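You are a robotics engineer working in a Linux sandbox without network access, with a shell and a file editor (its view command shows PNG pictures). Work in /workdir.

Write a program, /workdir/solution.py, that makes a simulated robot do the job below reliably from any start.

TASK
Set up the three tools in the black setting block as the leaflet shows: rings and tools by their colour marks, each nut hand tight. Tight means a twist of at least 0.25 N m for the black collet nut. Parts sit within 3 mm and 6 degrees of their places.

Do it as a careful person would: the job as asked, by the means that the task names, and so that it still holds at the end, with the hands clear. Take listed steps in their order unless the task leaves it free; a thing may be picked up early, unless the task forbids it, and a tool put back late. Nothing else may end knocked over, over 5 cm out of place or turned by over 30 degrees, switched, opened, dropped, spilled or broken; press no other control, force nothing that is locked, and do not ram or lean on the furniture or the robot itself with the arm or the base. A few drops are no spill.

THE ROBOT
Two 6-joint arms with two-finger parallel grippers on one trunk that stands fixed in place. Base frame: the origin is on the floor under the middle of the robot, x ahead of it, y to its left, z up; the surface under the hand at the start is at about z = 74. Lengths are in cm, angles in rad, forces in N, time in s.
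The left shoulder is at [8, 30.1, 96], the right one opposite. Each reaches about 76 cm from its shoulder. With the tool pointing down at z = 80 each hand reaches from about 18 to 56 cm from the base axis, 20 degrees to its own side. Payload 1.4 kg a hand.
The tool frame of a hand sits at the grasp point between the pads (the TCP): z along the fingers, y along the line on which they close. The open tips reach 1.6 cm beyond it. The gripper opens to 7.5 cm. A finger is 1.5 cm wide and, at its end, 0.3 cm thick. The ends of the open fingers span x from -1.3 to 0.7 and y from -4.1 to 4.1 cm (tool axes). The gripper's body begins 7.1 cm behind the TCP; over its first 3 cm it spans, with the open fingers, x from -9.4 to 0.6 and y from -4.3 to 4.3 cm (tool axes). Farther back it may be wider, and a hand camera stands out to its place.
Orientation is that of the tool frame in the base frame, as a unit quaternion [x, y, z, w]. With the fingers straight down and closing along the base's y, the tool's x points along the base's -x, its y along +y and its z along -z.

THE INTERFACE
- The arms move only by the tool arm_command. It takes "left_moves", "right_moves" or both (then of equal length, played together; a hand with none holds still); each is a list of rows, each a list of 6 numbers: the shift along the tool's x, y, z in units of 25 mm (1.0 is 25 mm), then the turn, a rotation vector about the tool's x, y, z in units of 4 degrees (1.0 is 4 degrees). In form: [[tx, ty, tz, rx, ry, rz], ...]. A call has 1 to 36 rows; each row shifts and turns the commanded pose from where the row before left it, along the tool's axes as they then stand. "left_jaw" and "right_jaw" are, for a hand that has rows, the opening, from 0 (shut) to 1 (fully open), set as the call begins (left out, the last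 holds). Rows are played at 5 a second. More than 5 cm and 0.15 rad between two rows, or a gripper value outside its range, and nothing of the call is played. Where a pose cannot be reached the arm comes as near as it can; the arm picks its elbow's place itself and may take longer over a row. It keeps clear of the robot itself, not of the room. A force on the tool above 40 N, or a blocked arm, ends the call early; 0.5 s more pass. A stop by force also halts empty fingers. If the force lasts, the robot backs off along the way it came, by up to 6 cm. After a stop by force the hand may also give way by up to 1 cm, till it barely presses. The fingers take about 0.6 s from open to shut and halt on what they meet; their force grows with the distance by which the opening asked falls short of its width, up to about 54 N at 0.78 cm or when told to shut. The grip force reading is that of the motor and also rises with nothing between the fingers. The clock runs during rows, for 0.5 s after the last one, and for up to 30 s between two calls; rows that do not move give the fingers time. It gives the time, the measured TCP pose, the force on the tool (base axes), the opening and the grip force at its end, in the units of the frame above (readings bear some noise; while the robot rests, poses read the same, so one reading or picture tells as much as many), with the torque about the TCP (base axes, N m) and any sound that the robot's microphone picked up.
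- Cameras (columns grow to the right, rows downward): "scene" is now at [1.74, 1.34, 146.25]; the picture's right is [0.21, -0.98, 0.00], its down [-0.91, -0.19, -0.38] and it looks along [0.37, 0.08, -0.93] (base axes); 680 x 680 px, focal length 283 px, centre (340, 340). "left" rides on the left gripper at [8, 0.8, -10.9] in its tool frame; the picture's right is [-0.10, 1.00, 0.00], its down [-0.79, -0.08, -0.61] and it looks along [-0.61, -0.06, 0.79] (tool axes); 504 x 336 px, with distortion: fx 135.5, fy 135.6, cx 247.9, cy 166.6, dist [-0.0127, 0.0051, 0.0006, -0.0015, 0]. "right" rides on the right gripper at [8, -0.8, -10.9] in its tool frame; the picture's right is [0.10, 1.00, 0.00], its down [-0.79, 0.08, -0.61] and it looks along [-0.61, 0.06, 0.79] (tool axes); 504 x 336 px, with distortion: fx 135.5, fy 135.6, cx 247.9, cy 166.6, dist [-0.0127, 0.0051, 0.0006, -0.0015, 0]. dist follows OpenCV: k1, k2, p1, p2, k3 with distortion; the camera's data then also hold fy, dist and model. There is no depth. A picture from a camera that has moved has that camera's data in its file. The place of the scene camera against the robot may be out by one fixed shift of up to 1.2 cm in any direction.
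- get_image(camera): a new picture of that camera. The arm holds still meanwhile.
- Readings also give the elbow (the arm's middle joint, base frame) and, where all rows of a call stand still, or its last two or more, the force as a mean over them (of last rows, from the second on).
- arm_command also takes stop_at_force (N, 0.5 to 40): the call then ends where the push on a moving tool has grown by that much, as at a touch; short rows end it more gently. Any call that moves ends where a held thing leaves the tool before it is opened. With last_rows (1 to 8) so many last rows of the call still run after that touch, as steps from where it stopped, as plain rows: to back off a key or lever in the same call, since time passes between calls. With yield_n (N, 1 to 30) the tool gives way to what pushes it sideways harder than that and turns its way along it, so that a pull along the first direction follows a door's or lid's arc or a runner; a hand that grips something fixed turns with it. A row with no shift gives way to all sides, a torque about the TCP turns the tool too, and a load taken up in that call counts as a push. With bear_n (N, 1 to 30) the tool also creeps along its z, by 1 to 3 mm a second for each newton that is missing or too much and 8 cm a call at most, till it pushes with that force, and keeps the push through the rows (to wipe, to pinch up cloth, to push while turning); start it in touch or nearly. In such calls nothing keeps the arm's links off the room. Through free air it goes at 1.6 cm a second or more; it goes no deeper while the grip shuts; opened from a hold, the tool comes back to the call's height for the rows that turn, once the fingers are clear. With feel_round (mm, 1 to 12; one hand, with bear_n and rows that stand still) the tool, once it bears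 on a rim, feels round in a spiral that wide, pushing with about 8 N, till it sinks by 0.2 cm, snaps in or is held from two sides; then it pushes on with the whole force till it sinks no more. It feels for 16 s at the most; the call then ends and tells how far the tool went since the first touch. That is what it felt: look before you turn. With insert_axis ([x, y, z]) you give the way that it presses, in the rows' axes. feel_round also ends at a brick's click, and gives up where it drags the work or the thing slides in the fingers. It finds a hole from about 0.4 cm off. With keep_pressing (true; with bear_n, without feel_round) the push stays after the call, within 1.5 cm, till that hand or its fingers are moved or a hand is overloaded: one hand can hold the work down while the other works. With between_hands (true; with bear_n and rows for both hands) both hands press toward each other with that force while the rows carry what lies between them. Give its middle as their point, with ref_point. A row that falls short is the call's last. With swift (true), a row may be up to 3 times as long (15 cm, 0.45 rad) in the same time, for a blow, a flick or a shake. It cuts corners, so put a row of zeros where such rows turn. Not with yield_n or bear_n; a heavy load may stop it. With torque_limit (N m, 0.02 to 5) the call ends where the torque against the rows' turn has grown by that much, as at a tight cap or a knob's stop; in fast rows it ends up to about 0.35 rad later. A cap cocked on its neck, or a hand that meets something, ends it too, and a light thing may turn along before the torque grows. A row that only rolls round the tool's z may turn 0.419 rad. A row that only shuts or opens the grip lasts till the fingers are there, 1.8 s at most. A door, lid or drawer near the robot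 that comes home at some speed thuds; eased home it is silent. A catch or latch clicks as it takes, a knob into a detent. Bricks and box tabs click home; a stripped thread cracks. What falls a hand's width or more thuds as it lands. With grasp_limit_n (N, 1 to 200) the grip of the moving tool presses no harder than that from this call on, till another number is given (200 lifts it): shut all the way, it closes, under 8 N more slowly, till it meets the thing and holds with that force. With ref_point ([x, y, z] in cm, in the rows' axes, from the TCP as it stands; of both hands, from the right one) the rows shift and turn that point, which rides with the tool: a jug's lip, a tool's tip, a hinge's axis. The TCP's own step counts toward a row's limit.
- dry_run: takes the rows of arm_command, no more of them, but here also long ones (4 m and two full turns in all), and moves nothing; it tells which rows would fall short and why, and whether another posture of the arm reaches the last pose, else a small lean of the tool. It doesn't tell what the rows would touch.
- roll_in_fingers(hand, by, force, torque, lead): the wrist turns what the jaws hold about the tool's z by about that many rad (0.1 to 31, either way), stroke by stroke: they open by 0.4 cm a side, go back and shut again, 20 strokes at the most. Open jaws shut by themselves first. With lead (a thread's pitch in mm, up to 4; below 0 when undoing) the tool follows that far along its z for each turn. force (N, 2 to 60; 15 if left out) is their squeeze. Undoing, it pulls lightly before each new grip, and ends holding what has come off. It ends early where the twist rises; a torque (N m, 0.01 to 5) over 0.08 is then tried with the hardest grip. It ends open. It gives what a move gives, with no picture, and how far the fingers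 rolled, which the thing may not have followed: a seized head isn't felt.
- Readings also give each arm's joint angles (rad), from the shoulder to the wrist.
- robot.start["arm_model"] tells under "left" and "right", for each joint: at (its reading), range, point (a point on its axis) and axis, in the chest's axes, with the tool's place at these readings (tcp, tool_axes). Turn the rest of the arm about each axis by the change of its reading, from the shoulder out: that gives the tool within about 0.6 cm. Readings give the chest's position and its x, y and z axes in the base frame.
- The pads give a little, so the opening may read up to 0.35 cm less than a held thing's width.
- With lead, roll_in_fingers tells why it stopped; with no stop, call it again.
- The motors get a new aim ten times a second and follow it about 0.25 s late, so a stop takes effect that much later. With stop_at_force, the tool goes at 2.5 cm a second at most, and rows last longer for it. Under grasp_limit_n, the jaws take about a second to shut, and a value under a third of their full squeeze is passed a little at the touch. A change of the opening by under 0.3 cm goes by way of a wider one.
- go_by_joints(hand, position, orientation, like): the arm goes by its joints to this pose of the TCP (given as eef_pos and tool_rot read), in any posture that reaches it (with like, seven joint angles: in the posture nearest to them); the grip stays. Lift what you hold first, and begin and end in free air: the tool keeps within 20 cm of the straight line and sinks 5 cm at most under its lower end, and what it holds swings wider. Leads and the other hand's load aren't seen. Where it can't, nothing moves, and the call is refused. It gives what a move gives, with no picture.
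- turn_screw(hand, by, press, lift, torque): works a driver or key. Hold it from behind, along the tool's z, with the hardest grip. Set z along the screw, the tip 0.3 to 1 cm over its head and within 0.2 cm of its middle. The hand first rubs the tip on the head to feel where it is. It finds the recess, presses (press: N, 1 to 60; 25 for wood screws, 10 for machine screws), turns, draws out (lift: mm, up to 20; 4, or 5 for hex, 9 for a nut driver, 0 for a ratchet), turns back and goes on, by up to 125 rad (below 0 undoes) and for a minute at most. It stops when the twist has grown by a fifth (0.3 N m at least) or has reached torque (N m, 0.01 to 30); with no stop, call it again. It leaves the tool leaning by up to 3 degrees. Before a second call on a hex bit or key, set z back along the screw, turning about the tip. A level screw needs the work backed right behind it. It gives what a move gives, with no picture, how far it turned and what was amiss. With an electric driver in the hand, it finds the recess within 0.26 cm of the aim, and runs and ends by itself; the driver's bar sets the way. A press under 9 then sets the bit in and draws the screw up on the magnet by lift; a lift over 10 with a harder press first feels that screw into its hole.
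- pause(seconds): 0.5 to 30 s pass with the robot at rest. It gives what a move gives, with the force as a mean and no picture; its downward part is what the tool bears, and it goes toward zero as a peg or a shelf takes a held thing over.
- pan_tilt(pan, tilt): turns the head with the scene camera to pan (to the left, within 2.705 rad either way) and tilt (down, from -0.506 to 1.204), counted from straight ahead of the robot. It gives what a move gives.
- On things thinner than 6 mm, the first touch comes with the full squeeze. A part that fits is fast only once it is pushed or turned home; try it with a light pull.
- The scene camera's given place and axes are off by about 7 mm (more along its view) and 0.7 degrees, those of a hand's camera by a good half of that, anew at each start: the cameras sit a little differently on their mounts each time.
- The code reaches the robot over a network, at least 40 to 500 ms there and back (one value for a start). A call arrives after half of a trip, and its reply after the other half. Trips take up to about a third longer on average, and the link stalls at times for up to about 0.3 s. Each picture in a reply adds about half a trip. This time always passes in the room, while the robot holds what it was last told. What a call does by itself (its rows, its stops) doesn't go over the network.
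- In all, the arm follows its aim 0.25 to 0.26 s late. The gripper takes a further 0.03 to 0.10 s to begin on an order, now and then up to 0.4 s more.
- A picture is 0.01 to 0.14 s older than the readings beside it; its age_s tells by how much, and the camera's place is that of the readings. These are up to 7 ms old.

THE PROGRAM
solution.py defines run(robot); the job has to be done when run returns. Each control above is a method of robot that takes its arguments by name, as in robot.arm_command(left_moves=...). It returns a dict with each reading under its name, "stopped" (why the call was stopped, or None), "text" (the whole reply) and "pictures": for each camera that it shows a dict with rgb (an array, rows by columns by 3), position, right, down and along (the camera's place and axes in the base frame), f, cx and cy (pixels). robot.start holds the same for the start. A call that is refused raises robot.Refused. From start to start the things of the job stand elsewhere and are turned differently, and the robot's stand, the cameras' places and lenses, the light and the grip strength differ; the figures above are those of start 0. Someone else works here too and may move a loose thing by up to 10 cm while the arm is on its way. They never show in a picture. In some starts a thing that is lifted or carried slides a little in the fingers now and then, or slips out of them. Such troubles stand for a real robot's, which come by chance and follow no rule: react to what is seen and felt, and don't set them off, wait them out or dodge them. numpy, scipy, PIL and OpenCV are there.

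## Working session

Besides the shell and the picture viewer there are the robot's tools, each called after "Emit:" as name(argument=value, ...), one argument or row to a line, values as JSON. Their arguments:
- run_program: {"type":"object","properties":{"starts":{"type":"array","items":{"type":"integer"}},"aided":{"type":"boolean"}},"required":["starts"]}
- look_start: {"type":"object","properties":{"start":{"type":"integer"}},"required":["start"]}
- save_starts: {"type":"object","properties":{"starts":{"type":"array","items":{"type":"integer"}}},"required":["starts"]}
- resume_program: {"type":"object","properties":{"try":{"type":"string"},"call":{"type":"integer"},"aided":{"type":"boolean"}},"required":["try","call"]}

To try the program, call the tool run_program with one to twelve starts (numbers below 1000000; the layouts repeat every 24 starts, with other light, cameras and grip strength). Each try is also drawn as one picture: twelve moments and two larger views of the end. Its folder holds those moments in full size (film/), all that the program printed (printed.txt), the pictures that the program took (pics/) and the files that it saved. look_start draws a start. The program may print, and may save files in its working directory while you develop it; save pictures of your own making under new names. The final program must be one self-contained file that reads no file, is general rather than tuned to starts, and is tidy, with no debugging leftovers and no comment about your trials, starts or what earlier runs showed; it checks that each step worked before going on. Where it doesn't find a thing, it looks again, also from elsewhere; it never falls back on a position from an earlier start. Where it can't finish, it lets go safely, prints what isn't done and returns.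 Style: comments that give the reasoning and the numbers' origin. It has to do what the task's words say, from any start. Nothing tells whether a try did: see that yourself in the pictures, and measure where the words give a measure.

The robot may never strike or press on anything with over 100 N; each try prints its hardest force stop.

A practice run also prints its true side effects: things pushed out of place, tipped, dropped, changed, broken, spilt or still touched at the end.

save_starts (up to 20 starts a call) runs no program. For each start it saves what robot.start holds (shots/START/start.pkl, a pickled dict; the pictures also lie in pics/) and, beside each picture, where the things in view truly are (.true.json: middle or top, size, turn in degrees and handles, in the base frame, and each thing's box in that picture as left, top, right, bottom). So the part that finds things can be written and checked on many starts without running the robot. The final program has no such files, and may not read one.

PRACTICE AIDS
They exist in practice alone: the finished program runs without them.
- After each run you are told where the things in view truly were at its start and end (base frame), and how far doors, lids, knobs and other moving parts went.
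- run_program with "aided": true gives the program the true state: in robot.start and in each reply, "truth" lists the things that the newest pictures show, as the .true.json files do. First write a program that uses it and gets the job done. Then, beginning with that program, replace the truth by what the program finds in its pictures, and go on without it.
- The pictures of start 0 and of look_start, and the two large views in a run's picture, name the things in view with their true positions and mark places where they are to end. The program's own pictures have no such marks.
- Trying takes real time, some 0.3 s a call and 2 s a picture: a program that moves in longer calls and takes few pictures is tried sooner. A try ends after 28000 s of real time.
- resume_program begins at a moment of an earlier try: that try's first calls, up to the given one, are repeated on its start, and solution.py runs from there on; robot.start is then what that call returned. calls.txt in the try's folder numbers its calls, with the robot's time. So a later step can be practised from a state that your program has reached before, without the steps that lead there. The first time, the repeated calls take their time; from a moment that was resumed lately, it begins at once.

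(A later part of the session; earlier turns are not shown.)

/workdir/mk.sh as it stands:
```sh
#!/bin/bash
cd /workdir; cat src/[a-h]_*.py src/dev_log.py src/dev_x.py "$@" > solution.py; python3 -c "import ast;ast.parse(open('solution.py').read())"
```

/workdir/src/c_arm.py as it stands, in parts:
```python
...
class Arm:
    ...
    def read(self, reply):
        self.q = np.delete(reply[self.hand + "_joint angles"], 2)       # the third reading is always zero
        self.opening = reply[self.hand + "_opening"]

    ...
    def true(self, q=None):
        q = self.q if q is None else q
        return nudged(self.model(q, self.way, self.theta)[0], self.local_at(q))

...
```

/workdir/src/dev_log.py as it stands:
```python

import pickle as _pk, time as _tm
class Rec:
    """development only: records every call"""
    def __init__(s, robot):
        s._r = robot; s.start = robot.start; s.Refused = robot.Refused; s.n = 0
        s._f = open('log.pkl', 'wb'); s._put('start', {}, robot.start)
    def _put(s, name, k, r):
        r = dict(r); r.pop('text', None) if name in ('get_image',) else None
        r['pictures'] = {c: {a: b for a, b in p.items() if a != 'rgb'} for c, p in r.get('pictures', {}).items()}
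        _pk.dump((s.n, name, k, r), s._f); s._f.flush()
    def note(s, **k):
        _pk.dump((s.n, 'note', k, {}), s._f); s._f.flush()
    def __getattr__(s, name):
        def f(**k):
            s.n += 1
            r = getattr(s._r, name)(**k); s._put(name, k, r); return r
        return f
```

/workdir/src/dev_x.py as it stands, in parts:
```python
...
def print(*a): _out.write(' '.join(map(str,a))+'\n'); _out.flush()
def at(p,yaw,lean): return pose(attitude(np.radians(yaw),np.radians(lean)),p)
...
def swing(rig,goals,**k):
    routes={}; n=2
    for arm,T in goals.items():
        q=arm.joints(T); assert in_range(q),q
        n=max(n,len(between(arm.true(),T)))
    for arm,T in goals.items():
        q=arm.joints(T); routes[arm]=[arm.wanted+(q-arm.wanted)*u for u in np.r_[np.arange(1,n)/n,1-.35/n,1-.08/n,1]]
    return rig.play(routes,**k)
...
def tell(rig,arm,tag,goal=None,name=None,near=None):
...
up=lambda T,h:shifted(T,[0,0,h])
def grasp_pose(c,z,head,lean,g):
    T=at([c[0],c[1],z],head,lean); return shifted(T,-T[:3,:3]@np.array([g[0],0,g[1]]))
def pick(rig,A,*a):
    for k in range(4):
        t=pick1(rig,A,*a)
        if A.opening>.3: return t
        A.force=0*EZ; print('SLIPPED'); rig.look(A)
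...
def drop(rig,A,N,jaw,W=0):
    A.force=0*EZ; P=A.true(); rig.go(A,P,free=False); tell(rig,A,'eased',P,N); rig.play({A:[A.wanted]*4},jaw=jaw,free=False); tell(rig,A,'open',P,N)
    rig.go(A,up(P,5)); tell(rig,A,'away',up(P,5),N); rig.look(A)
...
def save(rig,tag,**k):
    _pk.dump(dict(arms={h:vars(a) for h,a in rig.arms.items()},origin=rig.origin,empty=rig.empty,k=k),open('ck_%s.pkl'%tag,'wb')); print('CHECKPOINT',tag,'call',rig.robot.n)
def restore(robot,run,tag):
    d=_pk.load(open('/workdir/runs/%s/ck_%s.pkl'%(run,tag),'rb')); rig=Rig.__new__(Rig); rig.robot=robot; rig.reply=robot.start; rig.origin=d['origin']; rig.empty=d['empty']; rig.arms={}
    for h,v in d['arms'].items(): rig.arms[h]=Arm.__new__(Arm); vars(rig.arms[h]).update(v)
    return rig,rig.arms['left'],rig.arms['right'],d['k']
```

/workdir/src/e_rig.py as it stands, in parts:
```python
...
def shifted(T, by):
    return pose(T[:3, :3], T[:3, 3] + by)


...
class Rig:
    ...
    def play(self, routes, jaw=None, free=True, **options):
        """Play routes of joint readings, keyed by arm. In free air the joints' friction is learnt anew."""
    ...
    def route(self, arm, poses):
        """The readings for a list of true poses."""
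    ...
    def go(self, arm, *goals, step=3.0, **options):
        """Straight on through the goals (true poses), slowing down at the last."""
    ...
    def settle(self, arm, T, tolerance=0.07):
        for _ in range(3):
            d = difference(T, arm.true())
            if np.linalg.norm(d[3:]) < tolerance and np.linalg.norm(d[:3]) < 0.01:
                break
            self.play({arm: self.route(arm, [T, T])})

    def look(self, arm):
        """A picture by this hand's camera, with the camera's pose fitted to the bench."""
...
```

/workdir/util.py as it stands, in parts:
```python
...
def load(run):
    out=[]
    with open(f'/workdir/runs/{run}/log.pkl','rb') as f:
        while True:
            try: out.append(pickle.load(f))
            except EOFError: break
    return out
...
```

```bash
cd /workdir; for f in runs/015*/out.txt; do echo $f; grep -v -E '^(in |eased|open|at |away)' $f | cut -c1-170; done
```

```text
runs/015_start32/out.txt
grip     err[ 0.06 -0.03 -0.01] [-0.2  0.1 -0.1]deg F[-0.4  0.3  2.6] Mz0.00 op3.94 | [34.8, -13.0, 78.9] y-15.0 t0
lift     err[-0.05 -0.08 -0.17] [ 0.   0.2 -0.1]deg F[ 0.4 -0.5 -9.6] Mz-0.01 op3.94 | [34.7, -13.1, 82.6] y-15.0 t0
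over     err[-0.04 -0.09 -0.08] [-0.1  0.1  0.2]deg F[-3.5 -1.5 -7.1] Mz0.00 op3.94 | [49.4, -21.2, 83.4] y-89.0 t0
press    err[-0.14 -0.01 -0.19] [-0.2  0.6  0. ]deg F[-2.2 -0.3 -0.3] Mz0.02 op3.94 | [49.4, -21.1, 79.9] y-89.0 t0
grip     err[ 0.09  0.17 -0.09] [0.1 0.  0.5]deg F[-0.2 -0.7  2. ] Mz-0.03 op2.38 | [40.5, -39.5, 75.7] y20.0 t0
lift     err[ 0.14  0.17 -0.02] [ 0.1 -0.2  0.3]deg F[ 0.8 -0.2 -2. ] Mz-0.02 op2.38 | [40.6, -39.6, 79.7] y20.0 t0
over     err[-0.01 -0.02 -0.11] [-0.1 -0.2 -0.2]deg F[ 1.6 -0.2 -0.7] Mz-0.05 op2.38 | [49.6, -21.2, 87.1] y44.0 t5
CHECKPOINT collet call 60
grip     err[-0.13 -0.02 -0.14] [0.1 0.  0.4]deg F[-2.5 -0.6  1.9] Mz-0.02 op4.10 | [34.0, -21.8, 75.2] y28.0 t0
lift     err[ 0.18 -0.06  0.2 ] [ 0.1 -0.6 -0.1]deg F[ 0.  -0.4 -3.1] Mz0.01 op4.10 | [34.2, -21.9, 79.3] y32.0 t2
over     err[-0.47  0.1   0.13] [ 0.4  0.9 -0.1]deg F[-6.3  0.4  3.6] Mz-0.03 op4.10 | [48.9, -21.1, 87.8] y81.0 t1
turn0    err[-0.27  0.55 -0.02] [0.7 0.5 1.6]deg F[-6.6 -0.6  6. ] Mz0.10 op4.10 | [49.2, -20.4, 86.7] y-16.0 t1
CHECKPOINT n0 call 84
turn1    err[ 0.19 -0.22 -0.63] [-0.6 -0.1  0.7]deg F[-2.  -1.3  0.5] Mz0.11 op4.10 | [49.4, -21.2, 85.7] y-108.0 t0
CHECKPOINT n1 call 89
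turn2    err[ 0.02 -0.09 -0.1 ] [-0.4 -0.2  0.7]deg F[-3.9 -1.3  1.3] Mz0.09 op4.10 | [49.4, -21.2, 85.7] y152.0 t0
CHECKPOINT n2 call 94
turn3    err[-0.11 -0.02 -0.19] [-0.4  0.2  0.6]deg F[-3.5 -1.   0.1] Mz0.10 op4.10 | [49.4, -21.2, 85.6] y52.0 t0
CHECKPOINT n3 call 99
turn4    err[-0.19 -0.04 -0.14] [0.1 0.5 0.8]deg F[-3.8 -1.3  0.4] Mz0.09 op4.10 | [49.4, -21.2, 85.6] y-47.0 t0
CHECKPOINT n4 call 104
turn5    err[-0.13 -0.05 -0.11] [-0.3  0.3  1. ]deg F[-3.8 -1.   0.3] Mz0.05 op4.10 | [49.4, -21.2, 85.5] y-146.0 t0
CHECKPOINT n5 call 109
turn6    err[-0.09 -0.03 -0.17] [-0.2  0.2  0.5]deg F[-4.7 -2.3 -0.3] Mz0.11 op4.10 | [49.4, -21.2, 85.5] y115.0 t0
CHECKPOINT n6 call 114
turn7    err[-0.04  0.   -0.2 ] [0.  0.7 0.7]deg F[-3.3 -0.2  0.6] Mz0.08 op4.10 | [49.4, -21.1, 85.5] y16.0 t0
CHECKPOINT n7 call 119
turn8    err[-0.12  0.01 -0.1 ] [-0.1  0.5  0.7]deg F[-4.6 -2.3 -0.8] Mz0.09 op4.10 | [49.4, -21.1, 85.4] y-83.0 t0
CHECKPOINT n8 call 124
turn9    err[-0.05 -0.03 -0.06] [-0.3  0.2  1. ]deg F[-0.7  0.   2.4] Mz0.11 op4.10 | [49.4, -21.1, 85.4] y177.0 t0
CHECKPOINT n9 call 129
turn10   err[-0.15  0.13 -0.14] [-0.2  0.2  0.7]deg F[-0.1 -0.5  0.4] Mz0.11 op4.10 | [49.4, -21.2, 85.3] y77.0 t0
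CHECKPOINT n10 call 134
turn11   err[-0.13  0.   -0.14] [-0.2  0.7  0.7]deg F[-5.1 -2.6 -0.3] Mz0.03 op4.10 | [49.4, -21.1, 85.3] y-21.0 t0
CHECKPOINT n11 call 139
turn12   err[-0.12 -0.02 -0.13] [-0.2  0.5  0.4]deg F[-4.3 -2.7 -0.2] Mz0.08 op4.10 | [49.4, -21.1, 85.3] y-121.0 t0
CHECKPOINT n12 call 144
turn13   err[-0.14  0.08 -0.06] [0.1 0.6 0.8]deg F[-5.2 -1.9  1.1] Mz0.11 op4.10 | [49.4, -21.1, 85.2] y140.0 t0
CHECKPOINT n13 call 149
turn14   err[-0.04 -0.08 -0.14] [-0.1  0.1  0.3]deg F[0.  0.8 1.3] Mz0.05 op4.10 | [49.4, -21.2, 85.2] y41.0 t0
CHECKPOINT n14 call 154
turn15   err[-0.04 -0.04 -0.11] [-0.2  0.5  1.8]deg F[-0.3 -2.   0.7] Mz0.43 op4.13 | [49.4, -21.1, 85.1] y-25.0 t0
CHECKPOINT n15 call 159
runs/015_start56/out.txt
grip     err[0.1  0.12 0.01] [ 0.1 -0.1  0.1]deg F[-0.1 -0.7  2.2] Mz0.04 op3.93 | [34.8, -13.0, 78.9] y-15.0 t0
lift     err[-0.03  0.05  0.05] [ 0.2 -0.3  0.1]deg F[  0.4   0.  -10. ] Mz0.01 op3.93 | [34.6, -13.1, 82.8] y-15.0 t0
over     err[ 0.01 -0.12 -0.15] [-0.2  0.2 -0.1]deg F[ 2.5  0.7 -6. ] Mz0.01 op3.93 | [49.4, -21.2, 83.3] y-90.0 t1
press    err[-0.07 -0.14 -0.2 ] [-0.1  0.1 -0.5]deg F[-0.9  0.9  1. ] Mz0.01 op3.93 | [49.4, -21.1, 79.9] y-90.0 t0
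grip     err[-0.14 -0.01 -0.17] [-0.   0.1  0.1]deg F[-0.8 -0.2  3. ] Mz-0.03 op2.40 | [40.4, -39.6, 75.7] y19.0 t0
lift     err[ 0.08  0.   -0.07] [-0.3 -0.1  0.2]deg F[-0.2  0.6 -2.3] Mz0.02 op2.40 | [40.6, -39.8, 79.8] y19.0 t0
over     err[-0.06  0.    0.24] [ 0.1 -0.6  0.2]deg F[ 2.3  0.9 -0.2] Mz-0.05 op2.40 | [49.7, -21.0, 87.6] y44.0 t5
CHECKPOINT collet call 64
grip     err[-0.15 -0.05 -0.22] [-0.   0.1 -0.2]deg F[-0.1 -1.6  1.7] Mz0.04 op4.11 | [34.0, -21.9, 75.2] y29.0 t0
lift     err[ 0.12  0.13 -0.02] [ 0.2 -0.3 -0.1]deg F[-0.4 -0.7 -3.5] Mz0.03 op4.11 | [34.1, -21.7, 79.3] y29.0 t0
over     err[-0.29 -0.03  0.2 ] [0.3 0.6 0. ]deg F[-4.9 -1.   0.6] Mz0.00 op4.11 | [49.1, -21.2, 88.0] y79.0 t0
turn0    err[-0.1   0.07 -1.  ] [0.1 0.8 0.8]deg F[-3.9 -1.5  0.2] Mz0.12 op4.11 | [49.4, -21.1, 85.7] y-18.0 t0
CHECKPOINT n0 call 88
turn1    err[ 0.05 -0.04 -0.55] [-0.2  0.2  0.4]deg F[-0.1 -0.7  0.3] Mz0.05 op4.11 | [49.4, -21.2, 85.7] y-119.0 t0
CHECKPOINT n1 call 93
turn2    err[-0.06  0.02 -0.09] [-0.2  0.   0.6]deg F[ 0.2 -0.2  0.8] Mz0.11 op4.08 | [49.4, -21.1, 85.7] y141.0 t0
CHECKPOINT n2 call 98
turn3    err[-0.17  0.12 -0.02] [-0.4 -0.   0.5]deg F[-5.5 -3.1  1. ] Mz0.08 op4.11 | [49.4, -21.1, 85.6] y43.0 t0
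CHECKPOINT n3 call 103
turn4    err[-0.   -0.03  0.02] [-0.2  0.2  0.7]deg F[-3.2 -1.5 -0.3] Mz0.07 op4.11 | [49.4, -21.1, 85.6] y-57.0 t0
CHECKPOINT n4 call 108
turn5    err[-0.1  -0.01 -0.16] [-0.1  0.7  0.3]deg F[-4.9 -2.8 -0.3] Mz0.08 op4.08 | [49.4, -21.1, 85.5] y-156.0 t0
CHECKPOINT n5 call 113
turn6    err[-0.05  0.04 -0.13] [-0.2  0.3  0.4]deg F[-5.3 -2.4 -0.4] Mz0.09 op4.11 | [49.4, -21.1, 85.5] y104.0 t0
CHECKPOINT n6 call 118
turn7    err[-0.01 -0.03  0.13] [-0.1 -0.1  0.8]deg F[-2.4 -2.1  1.3] Mz0.09 op4.11 | [49.4, -21.1, 85.5] y5.0 t0
CHECKPOINT n7 call 123
turn8    err[-0.15  0.02 -0.02] [0.1 0.2 0.8]deg F[-5.3 -1.5  0.4] Mz0.07 op4.11 | [49.4, -21.1, 85.4] y-94.0 t0
CHECKPOINT n8 call 128
turn9    err[ 0.03 -0.05 -0.18] [-0.1 -0.1  0.8]deg F[-3.  -1.9  0.2] Mz0.10 op4.11 | [49.4, -21.1, 85.4] y166.0 t0
CHECKPOINT n9 call 133
turn10   err[-0.13  0.14  0.01] [-0.1  0.1  0.8]deg F[-2.8 -1.6  0.7] Mz0.01 op4.11 | [49.4, -21.1, 85.3] y67.0 t0
CHECKPOINT n10 call 138
turn11   err[0.03 0.01 0.  ] [-0.1  0.4  0.5]deg F[-5.1 -2.6 -0.9] Mz0.07 op4.11 | [49.4, -21.1, 85.3] y-33.0 t0
CHECKPOINT n11 call 143
turn12   err[0.07 0.04 0.  ] [-0.3  0.3  0.3]deg F[-4.3 -2.1 -0.3] Mz0.06 op4.08 | [49.4, -21.1, 85.3] y-133.0 t0
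CHECKPOINT n12 call 148
turn13   err[-0.11  0.09 -0.08] [0.2 0.6 0.5]deg F[-2.3 -0.7  0.5] Mz0.04 op4.11 | [49.4, -21.1, 85.2] y127.0 t0
CHECKPOINT n13 call 153
turn14   err[-0.16  0.16 -0.1 ] [0.2 0.6 0.6]deg F[-5.2 -2.1  0.8] Mz0.10 op4.11 | [49.4, -21.1, 85.2] y28.0 t0
CHECKPOINT n14 call 158
turn15   err[-0.13  0.15  0.13] [-0.4  0.9  2. ]deg F[-3.1 -2.3  0.5] Mz0.29 op4.11 | [49.4, -21.1, 85.1] y-27.0 t0
CHECKPOINT n15 call 163
```

```bash
cd /workdir && for d in runs/015_*; do ls -la --time-style=full-iso $d | awk '{print $7,$9}' | grep -E 'ck_(collet|n0|n7|n15)|out|solution' ; echo; done; for d in runs/008_*; do ls -la --time-style=full-iso $d | awk '{print $7,$9}' | grep -E 'log.pkl'; done; tail -1 runs/008_start24/calls.txt; ps aux | head -20; nproc
```

```text
19:17:25.751832450 ck_collet.pkl
19:18:31.384440794 ck_n0.pkl
19:24:13.022540572 ck_n15.pkl
19:20:50.166133268 ck_n7.pkl
19:24:13.022540572 out.txt
19:15:30.115456490 solution.py

19:17:41.181419376 ck_collet.pkl
19:18:45.737565470 ck_n0.pkl
19:24:41.071952665 ck_n15.pkl
19:21:11.305706348 ck_n7.pkl
19:24:41.071952665 out.txt
19:15:30.059681290 solution.py

18:32:58.774221012 log.pkl
18:33:27.626222229 log.pkl
18:33:25.890222156 log.pkl
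18:32:43.486220367 log.pkl
18:32:35.186220017 log.pkl
18:32:43.170220354 log.pkl
18:33:26.790222194 log.pkl
18:32:56.950220935 log.pkl
18:33:00.398221081 log.pkl
18:32:39.979566217 log.pkl
18:33:01.450221125 log.pkl
18:33:24.862222113 log.pkl
29 24.7 s get_image
USER       PID %CPU %MEM    VSZ   RSS TTY      STAT START   TIME COMMAND
root         1  0.2  0.3  65112 13048 ?        S<Ll 17:56   0:14 /process_api --firecracker-init --addr 0.0.0.0:2024 --max-ws-buffer-size 32768 --block-local-connections --log-vsock-port 5002 --control-vsock-port 5001 --listen-vsock-port 2024 --tcp-readiness-only --auth-required
root         2  0.0  0.0      0     0 ?        S    17:56   0:00 [kthreadd]
root         3  0.0  0.0      0     0 ?        S    17:56   0:00 [pool_workqueue_release]
root         4  0.0  0.0      0     0 ?        I<   17:56   0:00 [kworker/R-rcu_gp]
root         5  0.0  0.0      0     0 ?        I<   17:56   0:00 [kworker/R-sync_wq]
root         6  0.0  0.0      0     0 ?        I<   17:56   0:00 [kworker/R-kvfree_rcu_reclaim]
root         7  0.0  0.0      0     0 ?        I<   17:56   0:00 [kworker/R-slub_flushwq]
root         8  0.0  0.0      0     0 ?        I<   17:56   0:00 [kworker/R-netns]
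root        10  0.0  0.0      0     0 ?        I<   17:56   0:00 [kworker/0:0H-kblockd]
root        13  0.0  0.0      0     0 ?        I<   17:56   0:00 [kworker/R-mm_percpu_wq]
root        14  0.0  0.0      0     0 ?        S    17:56   0:00 [ksoftirqd/0]
root        15  0.0  0.0      0     0 ?        I    17:56   0:00 [rcu_preempt]
root        16  0.0  0.0      0     0 ?        S    17:56   0:00 [rcu_exp_par_gp_kthread_worker/0]
root        17  0.0  0.0      0     0 ?        S    17:56   0:00 [rcu_exp_gp_kthread_worker]
root        18  0.0  0.0      0     0 ?        S    17:56   0:00 [migration/0]
root        19  0.0  0.0      0     0 ?        I<   17:56   0:00 [kworker/R-vmap_drain]
root        20  0.0  0.0      0     0 ?        I<   17:56   0:00 [kworker/R-vmap_drain_helpers]
root        21  0.0  0.0      0     0 ?        S    17:56   0:00 [cpuhp/0]
root        22  0.0  0.0      0     0 ?        S    17:56   0:00 [cpuhp/1]
2
```

```bash
cd /workdir
cat > src/exp8.py <<'E'
def run(robot):
    robot=Rec(robot); rig,L,A,k=restore(robot,'015_start32','n13'); bore=k['bore']; N='twist drill'
    rig.go(A,up(A.true(),8)); rig.look(A); g=(-.1,.6)
    t=pick(rig,A,N,[57,-44],7.0,-25,35,g,3.5,0.7,14,30)
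    P=grasp_pose(bore,85.8+7.0,0,35,g)   # foot on the collet top
    rig.go(A,up(P,3)); rig.look(A)
    for off in ((0,0),(0,.2),(.3,0),(0,0)):
        Q=shifted(P,[off[0],off[1],0]); rig.go(A,up(Q,1.0),step=1); rig.settle(A,up(Q,1.0)); tell(rig,A,'over%s'%(off,),up(Q,1.0),N)
        for h in (.3,-.2,-.7,-1.2): rig.go(A,up(Q,h),step=.5,free=False); tell(rig,A,'in %.1f'%h,up(Q,h),N)
    for h in (-2,-3,-3.5,-4,-4.5): rig.go(A,up(P,h),step=.5,free=False); tell(rig,A,'in %.1f'%h,up(P,h),N)
    rig.look(A); drop(rig,A,N,3.5); save(rig,'drill',bore=bore)
    N='black collet nut'; g=(-.1,.6); z=85.4; G=lambda x:grasp_pose(bore,z,x,45,g)
    B=shifted(G(50),-6*G(50)[:3,2]); rig.go(A,shifted(A.true(),-6*A.true()[:3,2]),B,jaw=7); rig.look(A); rig.go(A,G(50),step=1.5); rig.settle(A,G(50)); rig.look(A); tell(rig,A,'at nut',G(50),N)
    for k in range(2):
        rig.play({A:[A.wanted]*7},jaw=0,free=False,grasp_limit_n=200); tell(rig,A,'grip',G(50),N)
        if k==0:
            rig.play({A:rig.route(A,[G(x) for x in np.linspace(50,-50,20)[1:]])},free=False); tell(rig,A,'turn',G(-50),N)
            rig.play({A:[A.wanted]*3},jaw=6.5,free=False); rig.play({A:rig.route(A,[G(x) for x in np.r_[np.linspace(-50,50,18)[1:],50]])})
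    x=50
    while x>-50:
        mz=rig.reply['right_ft_torque'][2]; d=1.0 if mz>.2 and mz<1.5 else 4
        rig.play({A:rig.route(A,[G(x-d/2),G(x-d)])},free=False); x-=d; tell(rig,A,'x%.0f'%x,G(x),N)
        if mz>.2 and 'n' not in dir(): n=0
        if 'n' in dir():
            n+=1
            if n>14: break
    rig.go(A,A.true(),free=False); rig.play({A:[A.wanted]*3},jaw=6.5,free=False); tell(rig,A,'open',None,N); tell(rig,A,'drill',None,'twist drill');tell(rig,A,'chuck',None,'bare collet chuck')
    rig.go(A,shifted(A.true(),-7*A.true()[:3,2])); rig.look(A)
E
./mk.sh src/exp8.py
```

```text
(no output)
```

Emit:
resume_program(
  try="015_start32",
  call=149,
  aided=true,
)

```text
start 32: the program ran to its end; ended at 440 s after 102 calls; force stops 0; side effects: none; picture: runs/016_start32/film.png
truly, at the start (base frame, cm): bare collet chuck middle [66.2, 23.0, 78.9], turned 58.0 degrees; red marker ring middle [49.5, 8.6, 74.7], turned -23.0 degrees; spring collet middle [50.9, -36.8, 75.7], turned -6.0 degrees; twist drill middle [57.4, -44.3, 80.2], turned -8.0 degrees; bare collet chuck middle [34.8, -13.0, 78.9], turned -15.0 degrees; yellow marker ring middle [37.5, -0.5, 74.7], turned 2.0 degrees; spring collet middle [40.4, -39.7, 75.7], turned 19.0 degrees; countersink middle [48.8, -53.6, 78.3], turned -171.0 degrees; bare collet chuck middle [57.5, 33.1, 78.9], turned -170.0 degrees; green marker ring middle [40.4, 19.5, 74.7], turned -92.0 degrees; spring collet middle [51.7, -44.2, 75.7], turned -169.0 degrees; edge finder middle [58.2, -38.8, 80.1], turned -8.0 degrees; black collet nut middle [42.1, -25.4, 75.2], turned -16.0 degrees; black collet nut middle [34.0, -21.8, 75.2], turned 28.0 degrees; black collet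 nut middle [31.4, -44.5, 75.2], turned -155.0 degrees; square flange middle [37.9, -60.1, 74.8], turned -95.0 degrees
truly, at the end (base frame, cm): bare collet chuck middle [66.2, 23.0, 78.9], turned 58.0 degrees; red marker ring middle [49.5, 8.6, 74.7], turned -23.0 degrees; spring collet middle [50.9, -36.8, 75.7], turned -6.0 degrees; twist drill middle [49.3, -21.1, 88.1], turned 14.0 degrees; bare collet chuck middle [49.4, -21.1, 79.9], turned -93.0 degrees; yellow marker ring middle [37.5, -0.5, 74.7], turned 2.0 degrees; spring collet middle [49.4, -21.1, 84.1], turned 0.0 degrees; countersink middle [48.8, -53.6, 78.3], turned -171.0 degrees; bare collet chuck middle [57.5, 33.1, 78.9], turned -170.0 degrees; green marker ring middle [40.4, 19.5, 74.7], turned -92.0 degrees; spring collet middle [51.7, -44.2, 75.7], turned -169.0 degrees; edge finder middle [58.2, -38.8, 80.1], turned -8.0 degrees; black collet nut middle [42.1, -25.4, 75.2], turned -16.0 degrees; black collet nut middle [49.4, -21.1, 85.1], turned -34.0 degrees; black collet nut middle [31.4, -44.5, 75.2], turned -155.0 degrees; collet stand middle [45.9, -39.1, 74.8], turned -90.0 degrees
```

```bash
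cd /workdir; for f in runs/016*/out.txt; do echo $f; cat $f | cut -c1-190; done
```

```text
runs/016_start32/out.txt
at  drill err[-0.06 -0.06 -0.16] [-0.1  0.3 -0.3]deg F[ 0.6 -0.6  1.2] Mz0.03 op3.55 | [57.4, -44.3, 80.2] y-8.0 t0
grip     err[-0.01  0.07 -0.38] [-0.2  0.3  0.1]deg F[-1.9  0.3  1. ] Mz-0.02 op1.09 | [57.4, -44.3, 80.2] y-9.0 t0
lift     err[-0.01  0.17 -0.48] [0.2 0.7 0.4]deg F[-0.8  0.4 -1.9] Mz-0.04 op1.09 | [57.4, -44.2, 84.1] y-8.0 t1
over(0, 0) err[0.07 0.15 0.2 ] [ 0.2 -0.5  0.3]deg F[ 1.6  1.  -0.1] Mz0.01 op1.09 | [49.5, -21.1, 93.0] y16.0 t1
in 0.3   err[-0.04  0.06  0.17] [ 0.1 -0.4 -0.2]deg F[-2.3 -0.2 -0.1] Mz-0.02 op1.09 | [49.4, -21.1, 92.3] y16.0 t1
in -0.2  err[-0.03  0.07  0.1 ] [ 0.1 -0.1 -0.2]deg F[1.9 0.7 2.1] Mz0.01 op1.09 | [49.4, -21.1, 91.7] y16.0 t0
in -0.7  err[-0.03  0.05  0.13] [ 0.1 -0.3 -0.2]deg F[ 0.4 -0.2  0.8] Mz0.05 op1.09 | [49.4, -21.2, 91.3] y16.0 t0
in -1.2  err[-0.07  0.02  0.03] [ 0.1 -0.  -0.3]deg F[1.2 0.4 1. ] Mz0.05 op1.09 | [49.4, -21.2, 90.7] y16.0 t0
over(0, 0.2) err[-0.06  0.16 -0.05] [ 0.  -0.   0.2]deg F[-1.6 -0.2 -0.1] Mz-0.04 op1.09 | [49.4, -20.9, 92.8] y16.0 t0
in 0.3   err[-0.01  0.07  0.2 ] [-0.2  0.1  0.2]deg F[-0.3  0.1  0. ] Mz-0.05 op1.09 | [49.5, -20.9, 92.3] y16.0 t0
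in -0.2  err[-0.04  0.07  0.25] [-0.1  0.1  0.3]deg F[-0.5 -0.4 -0.6] Mz-0.03 op1.09 | [49.4, -20.9, 91.9] y16.0 t0
in -0.7  err[0.05 0.07 0.25] [-0.1  0.   0.3]deg F[1.  0.5 1.9] Mz-0.02 op1.09 | [49.5, -20.9, 91.4] y16.0 t0
in -1.2  err[-0.02 -0.06  0.17] [-0.3  0.2  0.1]deg F[-0.2 -0.1  1.3] Mz-0.02 op1.09 | [49.4, -21.0, 90.8] y16.0 t0
over(0.3, 0) err[ 0.02 -0.06  0.02] [ 0.   0.2 -0. ]deg F[ 2.4  0.8 -1.8] Mz0.01 op1.09 | [49.7, -21.2, 92.9] y16.0 t0
in 0.3   err[-0.   -0.12  0.21] [-0.1 -0.2 -0.2]deg F[ 0.   0.  -0.4] Mz0.03 op1.09 | [49.7, -21.3, 92.3] y16.0 t0
in -0.2  err[-0.05 -0.07  0.18] [-0.  -0.  -0.4]deg F[ 0.5 -0.4  1. ] Mz0.03 op1.09 | [49.7, -21.2, 91.8] y16.0 t0
in -0.7  err[-0.13 -0.07  0.24] [-0.   0.1 -0.2]deg F[ 0.1 -0.4  3.3] Mz0.00 op1.09 | [49.6, -21.2, 91.4] y16.0 t0
in -1.2  err[-0.23 -0.07  0.15] [-0.   0.3 -0.2]deg F[0.  0.6 0.5] Mz0.00 op1.09 | [49.5, -21.2, 90.8] y16.0 t0
over(0, 0) err[-0.07 -0.14 -0.02] [-0.   0.2 -0.2]deg F[-0.6 -0.1 -1.1] Mz-0.02 op1.09 | [49.4, -21.2, 92.9] y16.0 t0
in 0.3   err[-0.07  0.08  0.11] [0.1 0.  0. ]deg F[ 0.6 -0.9  1. ] Mz0.01 op1.09 | [49.4, -21.1, 92.3] y16.0 t0
in -0.2  err[-0.12  0.07 -0.09] [-0.2  0.   0. ]deg F[-0.5 -1.  -0.4] Mz0.00 op1.09 | [49.4, -21.2, 91.5] y16.0 t0
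in -0.7  err[0.   0.09 0.15] [-0.2  0.   0. ]deg F[0.3 0.6 1. ] Mz0.01 op1.09 | [49.5, -21.1, 91.3] y16.0 t0
in -1.2  err[-0.04  0.08  0.09] [-0.2  0.2 -0. ]deg F[ 0.9 -0.4  0.3] Mz0.02 op1.09 | [49.4, -21.1, 90.8] y16.0 t0
in -2.0  err[-0.03  0.13  0.14] [-0.2  0.1  0. ]deg F[-0.2 -0.4  1.2] Mz-0.05 op1.09 | [49.4, -21.1, 90.0] y16.0 t0
in -3.0  err[-0.12  0.09 -0.05] [-0.3  0.3  0. ]deg F[ 1.3 -0.6  0.8] Mz0.00 op1.09 | [49.4, -21.1, 88.8] y16.0 t0
in -3.5  err[0.01 0.11 0.16] [-0.3  0.   0. ]deg F[0.8 0.3 1.3] Mz-0.03 op1.09 | [49.4, -21.1, 88.4] y16.0 t0
in -4.0  err[0.02 0.11 0.22] [-0.3  0.1  0. ]deg F[-1.3 -0.8  3.3] Mz0.02 op1.09 | [49.5, -21.1, 88.1] y16.0 t0
in -4.5  err[0.05 0.13 0.69] [-0.2 -0.1  0.1]deg F[-0.1  0.   6.9] Mz0.03 op1.09 | [49.5, -21.1, 88.1] y16.0 t0
eased    err[-0.09  0.04  0.06] [-0.4  0.2  0. ]deg F[ 0.3 -0.6 -1.9] Mz0.01 op1.09 | [49.4, -21.1, 88.1] y16.0 t1
open     err[-0.09  0.07  0.06] [-0.3  0.2  0.1]deg F[-0.5 -1.6 -1.7] Mz0.00 op3.51 | [49.4, -21.1, 88.1] y16.0 t0
away     err[ 0.03  0.16 -0.01] [-0.2 -0.4  0.1]deg F[ 0.3 -0.8 -1.6] Mz0.02 op3.51 | [49.4, -21.1, 88.1] y16.0 t0
CHECKPOINT drill call 54
at nut   err[-0.09  0.06 -0.22] [-0.2  0.3 -0. ]deg F[ 3.2 -1.1 -0.3] Mz-0.01 op6.98 | [49.4, -21.1, 85.2] y140.0 t0
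grip     err[-0.02 -0.01 -0.21] [-0.2  0.1 -0.6]deg F[ 3.9 -0.8  0.3] Mz0.05 op4.06 | [49.4, -21.1, 85.2] y140.0 t0
turn     err[-0.16  0.12 -0.16] [0.1 0.3 0.9]deg F[-4.3 -2.2  1. ] Mz0.08 op4.06 | [49.4, -21.2, 85.2] y42.0 t0
grip     err[ 0.1  -0.01  0.18] [ 0.3 -0.3  0.2]deg F[-3.3  1.6  0.9] Mz-0.06 op4.06 | [49.4, -21.2, 85.2] y42.0 t0
x46      err[0.09 0.05 0.25] [ 0.5 -0.5  0.4]deg F[ 3.9 -1.4  0.8] Mz0.08 op4.06 | [49.4, -21.1, 85.2] y38.0 t0
x42      err[0.07 0.08 0.24] [ 0.3 -0.5  0.1]deg F[ 2.5 -1.   1.3] Mz0.03 op4.06 | [49.4, -21.1, 85.2] y34.0 t0
x38      err[0.11 0.05 0.27] [ 0.4 -0.6 -0. ]deg F[ 0.7 -0.2  0.9] Mz0.02 op4.06 | [49.4, -21.1, 85.2] y30.0 t0
x34      err[0.09 0.06 0.3 ] [ 0.3 -0.7  0.2]deg F[ 3.9 -1.6  1.3] Mz0.10 op4.06 | [49.4, -21.1, 85.2] y26.0 t0
x30      err[0.01 0.04 0.17] [ 0.1 -0.4  0.3]deg F[ 4.4 -0.5  0.5] Mz0.12 op4.06 | [49.4, -21.1, 85.2] y22.0 t0
x26      err[0.01 0.07 0.2 ] [ 0.  -0.3  0.5]deg F[-0.4 -1.6  3. ] Mz0.05 op4.06 | [49.4, -21.1, 85.2] y18.0 t0
x22      err[0.09 0.02 0.26] [-0.  -0.3  0.7]deg F[ 1.1 -1.2  1.8] Mz0.06 op4.06 | [49.4, -21.1, 85.2] y14.0 t0
x18      err[0.07 0.   0.27] [-0.1 -0.4  0.9]deg F[ 0.8 -0.2 -0.2] Mz0.03 op4.06 | [49.4, -21.1, 85.2] y11.0 t0
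x14      err[0.03 0.06 0.25] [-0.2 -0.4  0.4]deg F[4.2 0.1 1.5] Mz0.12 op4.06 | [49.4, -21.1, 85.2] y6.0 t0
x10      err[ 0.03 -0.02  0.24] [-0.2 -0.4  0.8]deg F[ 0.3 -0.1  0.7] Mz0.05 op4.06 | [49.4, -21.1, 85.2] y3.0 t0
x6       err[ 0.07 -0.01  0.29] [-0.3 -0.4  0.8]deg F[-3.  -1.3  0.7] Mz0.05 op4.06 | [49.4, -21.1, 85.2] y-1.0 t0
x2       err[-0.    0.    0.17] [-0.3 -0.2  0.9]deg F[-3.5 -0.7 -0.1] Mz0.07 op4.06 | [49.4, -21.1, 85.2] y-5.0 t0
x-2      err[-0.    0.01  0.21] [-0.4 -0.5  0.9]deg F[-2.8 -0.6  0.6] Mz0.08 op4.06 | [49.4, -21.1, 85.1] y-9.0 t0
x-6      err[-0.05  0.09  0.24] [-0.4 -0.2  1.2]deg F[-1.7 -2.   1.3] Mz0.14 op4.06 | [49.4, -21.1, 85.1] y-13.0 t0
x-10     err[-0.02  0.02  0.25] [-0.5 -0.2  1.2]deg F[-3.5 -1.4 -0.4] Mz0.14 op4.06 | [49.4, -21.1, 85.1] y-17.0 t0
x-14     err[-0.06  0.03  0.2 ] [-0.6  0.   1.3]deg F[-2.7 -0.6  0.8] Mz0.16 op4.06 | [49.4, -21.1, 85.1] y-21.0 t0
x-18     err[-0.05  0.02  0.2 ] [-0.5  0.1  1.8]deg F[-2.1 -1.6  0.8] Mz0.32 op4.06 | [49.4, -21.1, 85.1] y-24.0 t0
x-19     err[-0.05  0.05  0.24] [-0.5  0.   1.7]deg F[-3. -2.  0.] Mz0.29 op4.06 | [49.4, -21.1, 85.1] y-25.0 t0
x-20     err[-0.04  0.06  0.24] [-0.5  0.   1.7]deg F[-2.5 -1.7  0.8] Mz0.22 op4.06 | [49.4, -21.1, 85.1] y-26.0 t0
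x-21     err[-0.05  0.08  0.22] [-0.5  0.2  1.8]deg F[-3.8 -2.2  0. ] Mz0.38 op4.06 | [49.4, -21.1, 85.1] y-27.0 t0
x-22     err[-0.02  0.1   0.24] [-0.4  0.4  2.2]deg F[-3.3 -2.6  0.7] Mz0.38 op4.06 | [49.4, -21.1, 85.1] y-27.0 t0
x-23     err[-0.03  0.06  0.22] [-0.5  0.5  2.3]deg F[-1.5 -1.7  1.3] Mz0.40 op4.06 | [49.4, -21.1, 85.1] y-28.0 t0
x-24     err[-0.04  0.02  0.27] [-0.6  0.5  2.2]deg F[-1.1 -4.2  0.5] Mz0.68 op4.06 | [49.4, -21.1, 85.1] y-28.0 t0
x-25     err[-0.02  0.1   0.22] [-0.6  0.6  1.9]deg F[-3.5 -4.8  0.8] Mz0.58 op4.06 | [49.4, -21.1, 85.1] y-29.0 t0
x-26     err[-0.09  0.07  0.2 ] [-0.6  0.6  2.5]deg F[-2.  -3.4  2.1] Mz0.48 op4.06 | [49.4, -21.1, 85.1] y-29.0 t0
x-27     err[-0.04  0.02  0.22] [-0.7  0.5  2.7]deg F[-3.  -3.5  0.5] Mz0.50 op4.06 | [49.4, -21.1, 85.1] y-30.0 t0
x-28     err[-0.07  0.12  0.23] [-0.5  0.5  2.9]deg F[-1.9 -2.9  0.7] Mz0.56 op4.06 | [49.4, -21.1, 85.1] y-31.0 t0
x-29     err[-0.01  0.06  0.25] [-0.5  0.6  2.8]deg F[-4.7 -4.3  0.3] Mz0.82 op4.06 | [49.4, -21.1, 85.1] y-32.0 t0
x-30     err[-0.05  0.05  0.24] [-0.5  1.   2.8]deg F[-2.9 -3.2  0.7] Mz0.62 op4.06 | [49.4, -21.1, 85.1] y-32.0 t0
x-31     err[-0.07  0.13  0.29] [-0.4  1.1  2.7]deg F[-0.6 -1.4  0.1] Mz0.45 op4.06 | [49.4, -21.1, 85.1] y-33.0 t0
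x-32     err[-0.06  0.11  0.26] [-0.4  1.   3.4]deg F[ 0.1 -3.   0.8] Mz0.75 op4.06 | [49.4, -21.1, 85.1] y-33.0 t0
x-33     err[-0.07  0.13  0.21] [-0.5  1.1  3.1]deg F[-2.4 -3.2  0.2] Mz0.76 op4.06 | [49.4, -21.1, 85.1] y-34.0 t0
open     F[ 2.3  1.5 -0.8] Mz-0.04 op6.55 | [49.4, -21.1, 85.1] y-34.0 t0
drill    F[ 2.3  1.5 -0.8] Mz-0.04 op6.55 | [49.3, -21.1, 88.1] y14.0 t0
chuck    F[ 2.3  1.5 -0.8] Mz-0.04 op6.55 | [49.4, -21.1, 79.9] y-93.0 t0
```

```bash
cd /workdir
cat > src/exp9.py <<'E'
def run(robot):
    robot=Rec(robot); rig,L,A,k=restore(robot,'015_start32','n13'); bore=k['bore']
    N='black collet nut'; g=(-.1,.6); z=85.4; G=lambda x:grasp_pose(bore,z,x,25,g)
    for k in range(2):
        rig.play({A:[A.wanted]*7},jaw=0,free=False,grasp_limit_n=30); tell(rig,A,'grip',G(60),N)
        rig.play({A:rig.route(A,[G(x) for x in np.r_[np.linspace(60,-40,15)[1:],[-40]*3]])},free=False); tell(rig,A,'turn',G(-40),N)
        rig.play({A:[A.wanted]*3},jaw=6.5,free=False)
        if k==0: rig.play({A:rig.route(A,[G(x) for x in np.r_[np.linspace(-40,60,15)[1:],60]])})
    rig.go(A,up(A.true(),10)); rig.look(A); N='twist drill'
    t=pick(rig,A,N,[57,-44],7.0,-25,35,g,3.5,0.7,14,30)
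    P=grasp_pose(bore,85.8+7.0,0,35,g)
    rig.go(A,up(P,3)); rig.look(A); rig.go(A,up(P,1.0),step=1); rig.settle(A,up(P,1.0))
    for h in (0,-1,-2,-3,-4,-4.5,-3,-2,-4): rig.go(A,up(P,h),step=.5,free=False); tell(rig,A,'in %.1f'%h,up(P,h),N)
    drop(rig,A,N,3.5)
    N='black collet nut'; G=lambda x:grasp_pose(bore,z,x,45,g)
    rig.go(A,up(G(40),12),jaw=7); rig.go(A,G(40),step=1.5); rig.settle(A,G(40)); rig.look(A)
    rig.play({A:[A.wanted]*6},jaw=0,free=False,grasp_limit_n=200)
    for x in range(36,-12,-4): rig.play({A:rig.route(A,[G(x+2),G(x),G(x),G(x)])},free=False); tell(rig,A,'x%.0f'%x,G(x),N)
    rig.play({A:[A.wanted]*3},jaw=7.5,free=False); rig.go(A,up(A.true(),12))
    for y in (3,-8):
        swing(rig,{A:at([63,y,96],25,62)}); robot.get_image(camera='right')
E
./mk.sh src/exp9.py
```

```text
(no output)
```

Emit:
resume_program(
  try="015_start32",
  call=149,
  aided=true,
)

```text
start 32: the program ran to its end; ended at 406 s after 63 calls; force stops 0; side effects: none; picture: runs/017_start32/film.png
truly, at the start (base frame, cm): bare collet chuck middle [66.2, 23.0, 78.9], turned 58.0 degrees; red marker ring middle [49.5, 8.6, 74.7], turned -23.0 degrees; spring collet middle [50.9, -36.8, 75.7], turned -6.0 degrees; twist drill middle [57.4, -44.3, 80.2], turned -8.0 degrees; bare collet chuck middle [34.8, -13.0, 78.9], turned -15.0 degrees; yellow marker ring middle [37.5, -0.5, 74.7], turned 2.0 degrees; spring collet middle [40.4, -39.7, 75.7], turned 19.0 degrees; countersink middle [48.8, -53.6, 78.3], turned -171.0 degrees; bare collet chuck middle [57.5, 33.1, 78.9], turned -170.0 degrees; green marker ring middle [40.4, 19.5, 74.7], turned -92.0 degrees; spring collet middle [51.7, -44.2, 75.7], turned -169.0 degrees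; edge finder middle [58.2, -38.8, 80.1], turned -8.0 degrees; black collet nut middle [42.1, -25.4, 75.2], turned -16.0 degrees; black collet nut middle [34.0, -21.8, 75.2], turned 28.0 degrees; black collet nut middle [31.4, -44.5, 75.2], turned -155.0 degrees; square flange middle [37.9, -60.1, 74.8], turned -95.0 degrees
truly, at the end (base frame, cm): bare collet chuck middle [66.2, 23.0, 78.9], turned 58.0 degrees; red marker ring middle [49.5, 8.6, 74.7], turned -23.0 degrees; spring collet middle [50.9, -36.8, 75.7], turned -6.0 degrees; twist drill middle [49.4, -21.1, 88.1], turned 16.0 degrees; bare collet chuck middle [49.4, -21.1, 79.9], turned -93.0 degrees; yellow marker ring middle [37.5, -0.5, 74.7], turned 2.0 degrees; bare collet chuck middle [57.5, 33.1, 78.9], turned -170.0 degrees; green marker ring middle [40.4, 19.5, 74.7], turned -92.0 degrees; spring collet middle [51.7, -44.2, 75.7], turned -169.0 degrees; edge finder middle [58.2, -38.8, 80.1], turned -8.0 degrees; black collet nut middle [42.1, -25.4, 75.2], turned -16.0 degrees; black collet nut middle [49.4, -21.1, 85.2], turned -42.0 degrees; black collet nut middle [31.4, -44.5, 75.2], turned -155.0 degrees; tool setting leaflet middle [67.4, -4.3, 87.3], turned -94.0 degrees; aluminium gripper finger middle [33.9, 42.9, 77.1], turned -90.0 degrees; aluminium gripper finger middle [33.9, 35.9, 77.1], turned -90.0 degrees
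```

```bash
cd /workdir; for f in runs/017*/out.txt; do echo $f; cat $f | cut -c1-190; done; ls runs/017*/pics | tail -5
```

```text
runs/017_start32/out.txt
grip     err[-0.01  0.1  -0.04] [0.3 0.5 0.3]deg F[-2.6  0.3  0.8] Mz0.00 op4.10 | [49.4, -21.1, 85.2] y140.0 t0
turn     err[-0.03 -0.06 -0.08] [-0.2 -0.1  0.6]deg F[-2.9 -1.4 -0.2] Mz0.06 op4.10 | [49.4, -21.2, 85.2] y41.0 t0
grip     err[-0.07  0.06 -0.07] [0.3 0.1 0.1]deg F[-0.2  0.   0.5] Mz0.02 op4.10 | [49.4, -21.1, 85.2] y41.0 t0
turn     err[-0.14  0.01 -0.15] [-0.2  0.4  2.3]deg F[-2.4 -1.3 -0.1] Mz0.35 op4.10 | [49.4, -21.1, 85.1] y-29.0 t0
at  drill err[ 0.11 -0.14  0.04] [-0.2 -0.2 -0.3]deg F[ 0.2 -1.4  1. ] Mz-0.01 op3.55 | [57.4, -44.3, 80.2] y-8.0 t0
grip     err[ 0.13 -0.04 -0.25] [-0.3 -0.2 -0.2]deg F[-2.8  0.8  1.3] Mz0.03 op1.09 | [57.4, -44.3, 80.2] y-8.0 t0
lift     err[-0.02  0.24 -0.64] [0.6 0.8 0.2]deg F[ 0.1 -0.3 -2.6] Mz-0.05 op1.09 | [57.2, -44.0, 83.8] y-8.0 t2
in 0.0   err[ 0.08 -0.02 -0.1 ] [-0.1  0.  -0.3]deg F[ 0.9 -0.1  0.6] Mz0.00 op1.09 | [49.4, -21.2, 91.8] y17.0 t0
in -1.0  err[ 0.08 -0.03 -0.02] [-0.  -0.  -0.3]deg F[-1.1  0.1  0.4] Mz0.01 op1.09 | [49.5, -21.2, 90.9] y17.0 t0
in -2.0  err[ 0.09 -0.04  0.09] [-0.  -0.1 -0.3]deg F[ 0.3 -0.7  0.8] Mz-0.01 op1.09 | [49.5, -21.2, 89.9] y16.0 t0
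in -3.0  err[ 0.1  -0.01  0.02] [-0.  -0.  -0.2]deg F[0.3 1.2 0.9] Mz0.05 op1.09 | [49.4, -21.2, 88.9] y16.0 t0
in -4.0  err[ 0.13 -0.11  0.23] [ 0.1 -0.2 -0.5]deg F[-0.5  0.   2.4] Mz0.01 op1.09 | [49.4, -21.2, 88.1] y16.0 t0
in -4.5  err[ 0.07 -0.03  0.62] [ 0.1 -0.2 -0.4]deg F[-1.2 -0.2  6.8] Mz0.03 op1.09 | [49.5, -21.2, 88.1] y16.0 t0
in -3.0  err[ 0.08 -0.03 -0.27] [ 0.   0.  -0.4]deg F[ 0.7 -0.6 -1.9] Mz0.01 op1.09 | [49.4, -21.2, 88.6] y16.0 t1
in -2.0  err[ 0.07 -0.02 -0.29] [-0.   0.1 -0.4]deg F[ 0.1 -0.1 -2.1] Mz-0.01 op1.09 | [49.4, -21.2, 89.6] y16.0 t1
in -4.0  err[0.11 0.02 0.24] [ 0.1 -0.2 -0.3]deg F[-0.6 -0.6  3.6] Mz0.01 op1.09 | [49.5, -21.1, 88.1] y16.0 t1
eased    err[-0.02 -0.06 -0.04] [-0.1  0.1 -0.1]deg F[-1.7 -0.6 -1.4] Mz0.04 op1.09 | [49.5, -21.1, 88.1] y16.0 t1
open     err[-0.03  0.03 -0.04] [ 0.   0.1 -0.2]deg F[-1.9 -1.9 -0.6] Mz0.07 op3.51 | [49.4, -21.2, 88.1] y16.0 t0
away     err[-0.04 -0.08 -0.25] [-0.1  0.3 -0.3]deg F[-0.4 -0.5 -2. ] Mz-0.01 op3.51 | [49.4, -21.2, 88.1] y16.0 t0
x36      err[ 0.04 -0.06  0.03] [-0.4 -0.6  2. ]deg F[ 2.5 -1.4 -0.6] Mz0.48 op4.06 | [49.4, -21.1, 85.1] y-30.0 t0
x32      err[ 0.06 -0.02  0.01] [-0.5 -0.6  2.4]deg F[ 2.4 -1.6 -0.4] Mz0.56 op4.06 | [49.4, -21.1, 85.1] y-31.0 t0
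x28      err[ 0.07  0.04 -0.02] [-0.5 -0.5  2.8]deg F[ 3.6 -0.9 -1. ] Mz0.70 op4.06 | [49.4, -21.1, 85.1] y-33.0 t0
x24      err[0.1  0.06 0.02] [-0.7 -0.5  3.2]deg F[ 2.7 -3.   0. ] Mz0.81 op4.06 | [49.4, -21.1, 85.1] y-36.0 t0
x20      err[0.13 0.06 0.08] [-0.6 -0.8  4. ]deg F[ 4.2 -1.9 -0.7] Mz0.98 op4.06 | [49.4, -21.1, 85.1] y-38.0 t0
x16      err[0.07 0.12 0.06] [-0.9 -0.8  4.2]deg F[ 4.  -3.   0.7] Mz1.05 op4.06 | [49.4, -21.1, 85.2] y-41.0 t0
x12      err[0.11 0.13 0.08] [-0.8 -0.8  4.1]deg F[ 4.  -2.8 -1.8] Mz0.99 op4.06 | [49.4, -21.1, 85.2] y-41.0 t0
x8       err[0.09 0.05 0.03] [-0.8 -0.5  3.1]deg F[-0.3 -3.  -3.1] Mz0.71 op4.06 | [49.4, -21.1, 85.2] y-42.0 t0
x4       err[0.11 0.12 0.11] [-0.7 -0.2  3.8]deg F[-1.  -3.2  0.5] Mz0.78 op4.06 | [49.4, -21.1, 85.2] y-42.0 t0
x0       err[-0.06  0.08  0.07] [-0.8  0.3  3.5]deg F[-1.7 -2.4  1.1] Mz0.72 op4.06 | [49.4, -21.1, 85.2] y-42.0 t0
x-4      err[-0.    0.11  0.1 ] [-0.4 -0.1  2.5]deg F[-1.4 -3.5  0. ] Mz0.57 op4.06 | [49.4, -21.1, 85.2] y-42.0 t0
x-8      err[-0.03  0.1   0.09] [-0.7  0.4  2.8]deg F[-2.6 -3.   0.2] Mz0.61 op4.06 | [49.4, -21.1, 85.2] y-42.0 t0
234_right.png
252_right.json
252_right.png
254_right.json
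254_right.png
```

```bash
cd /workdir && python3 -c "
import cv2,numpy as np
a=[cv2.imread('runs/017_start32/pics/%d_right.png'%n) for n in (252,254)]
cv2.imwrite('tmp/a.png',np.vstack([cv2.resize(i[20:230,60:440],None,fx=3,fy=3,interpolation=cv2.INTER_CUBIC) for i in a]))
exec(open('lib.py').read())
for t in load('017_start32')[-1][3]['truth']:
  if 'leaf' in t['name']: print(t)
"
```

```text
{'name': 'tool setting leaflet', 'centre': [67.4, -4.3, 87.3], 'size': [42.0, 19.3, 26.5], 'yaw': -94.0, 'tilt': 0, 'foot_top_z': [74.0, 100.5]}
```

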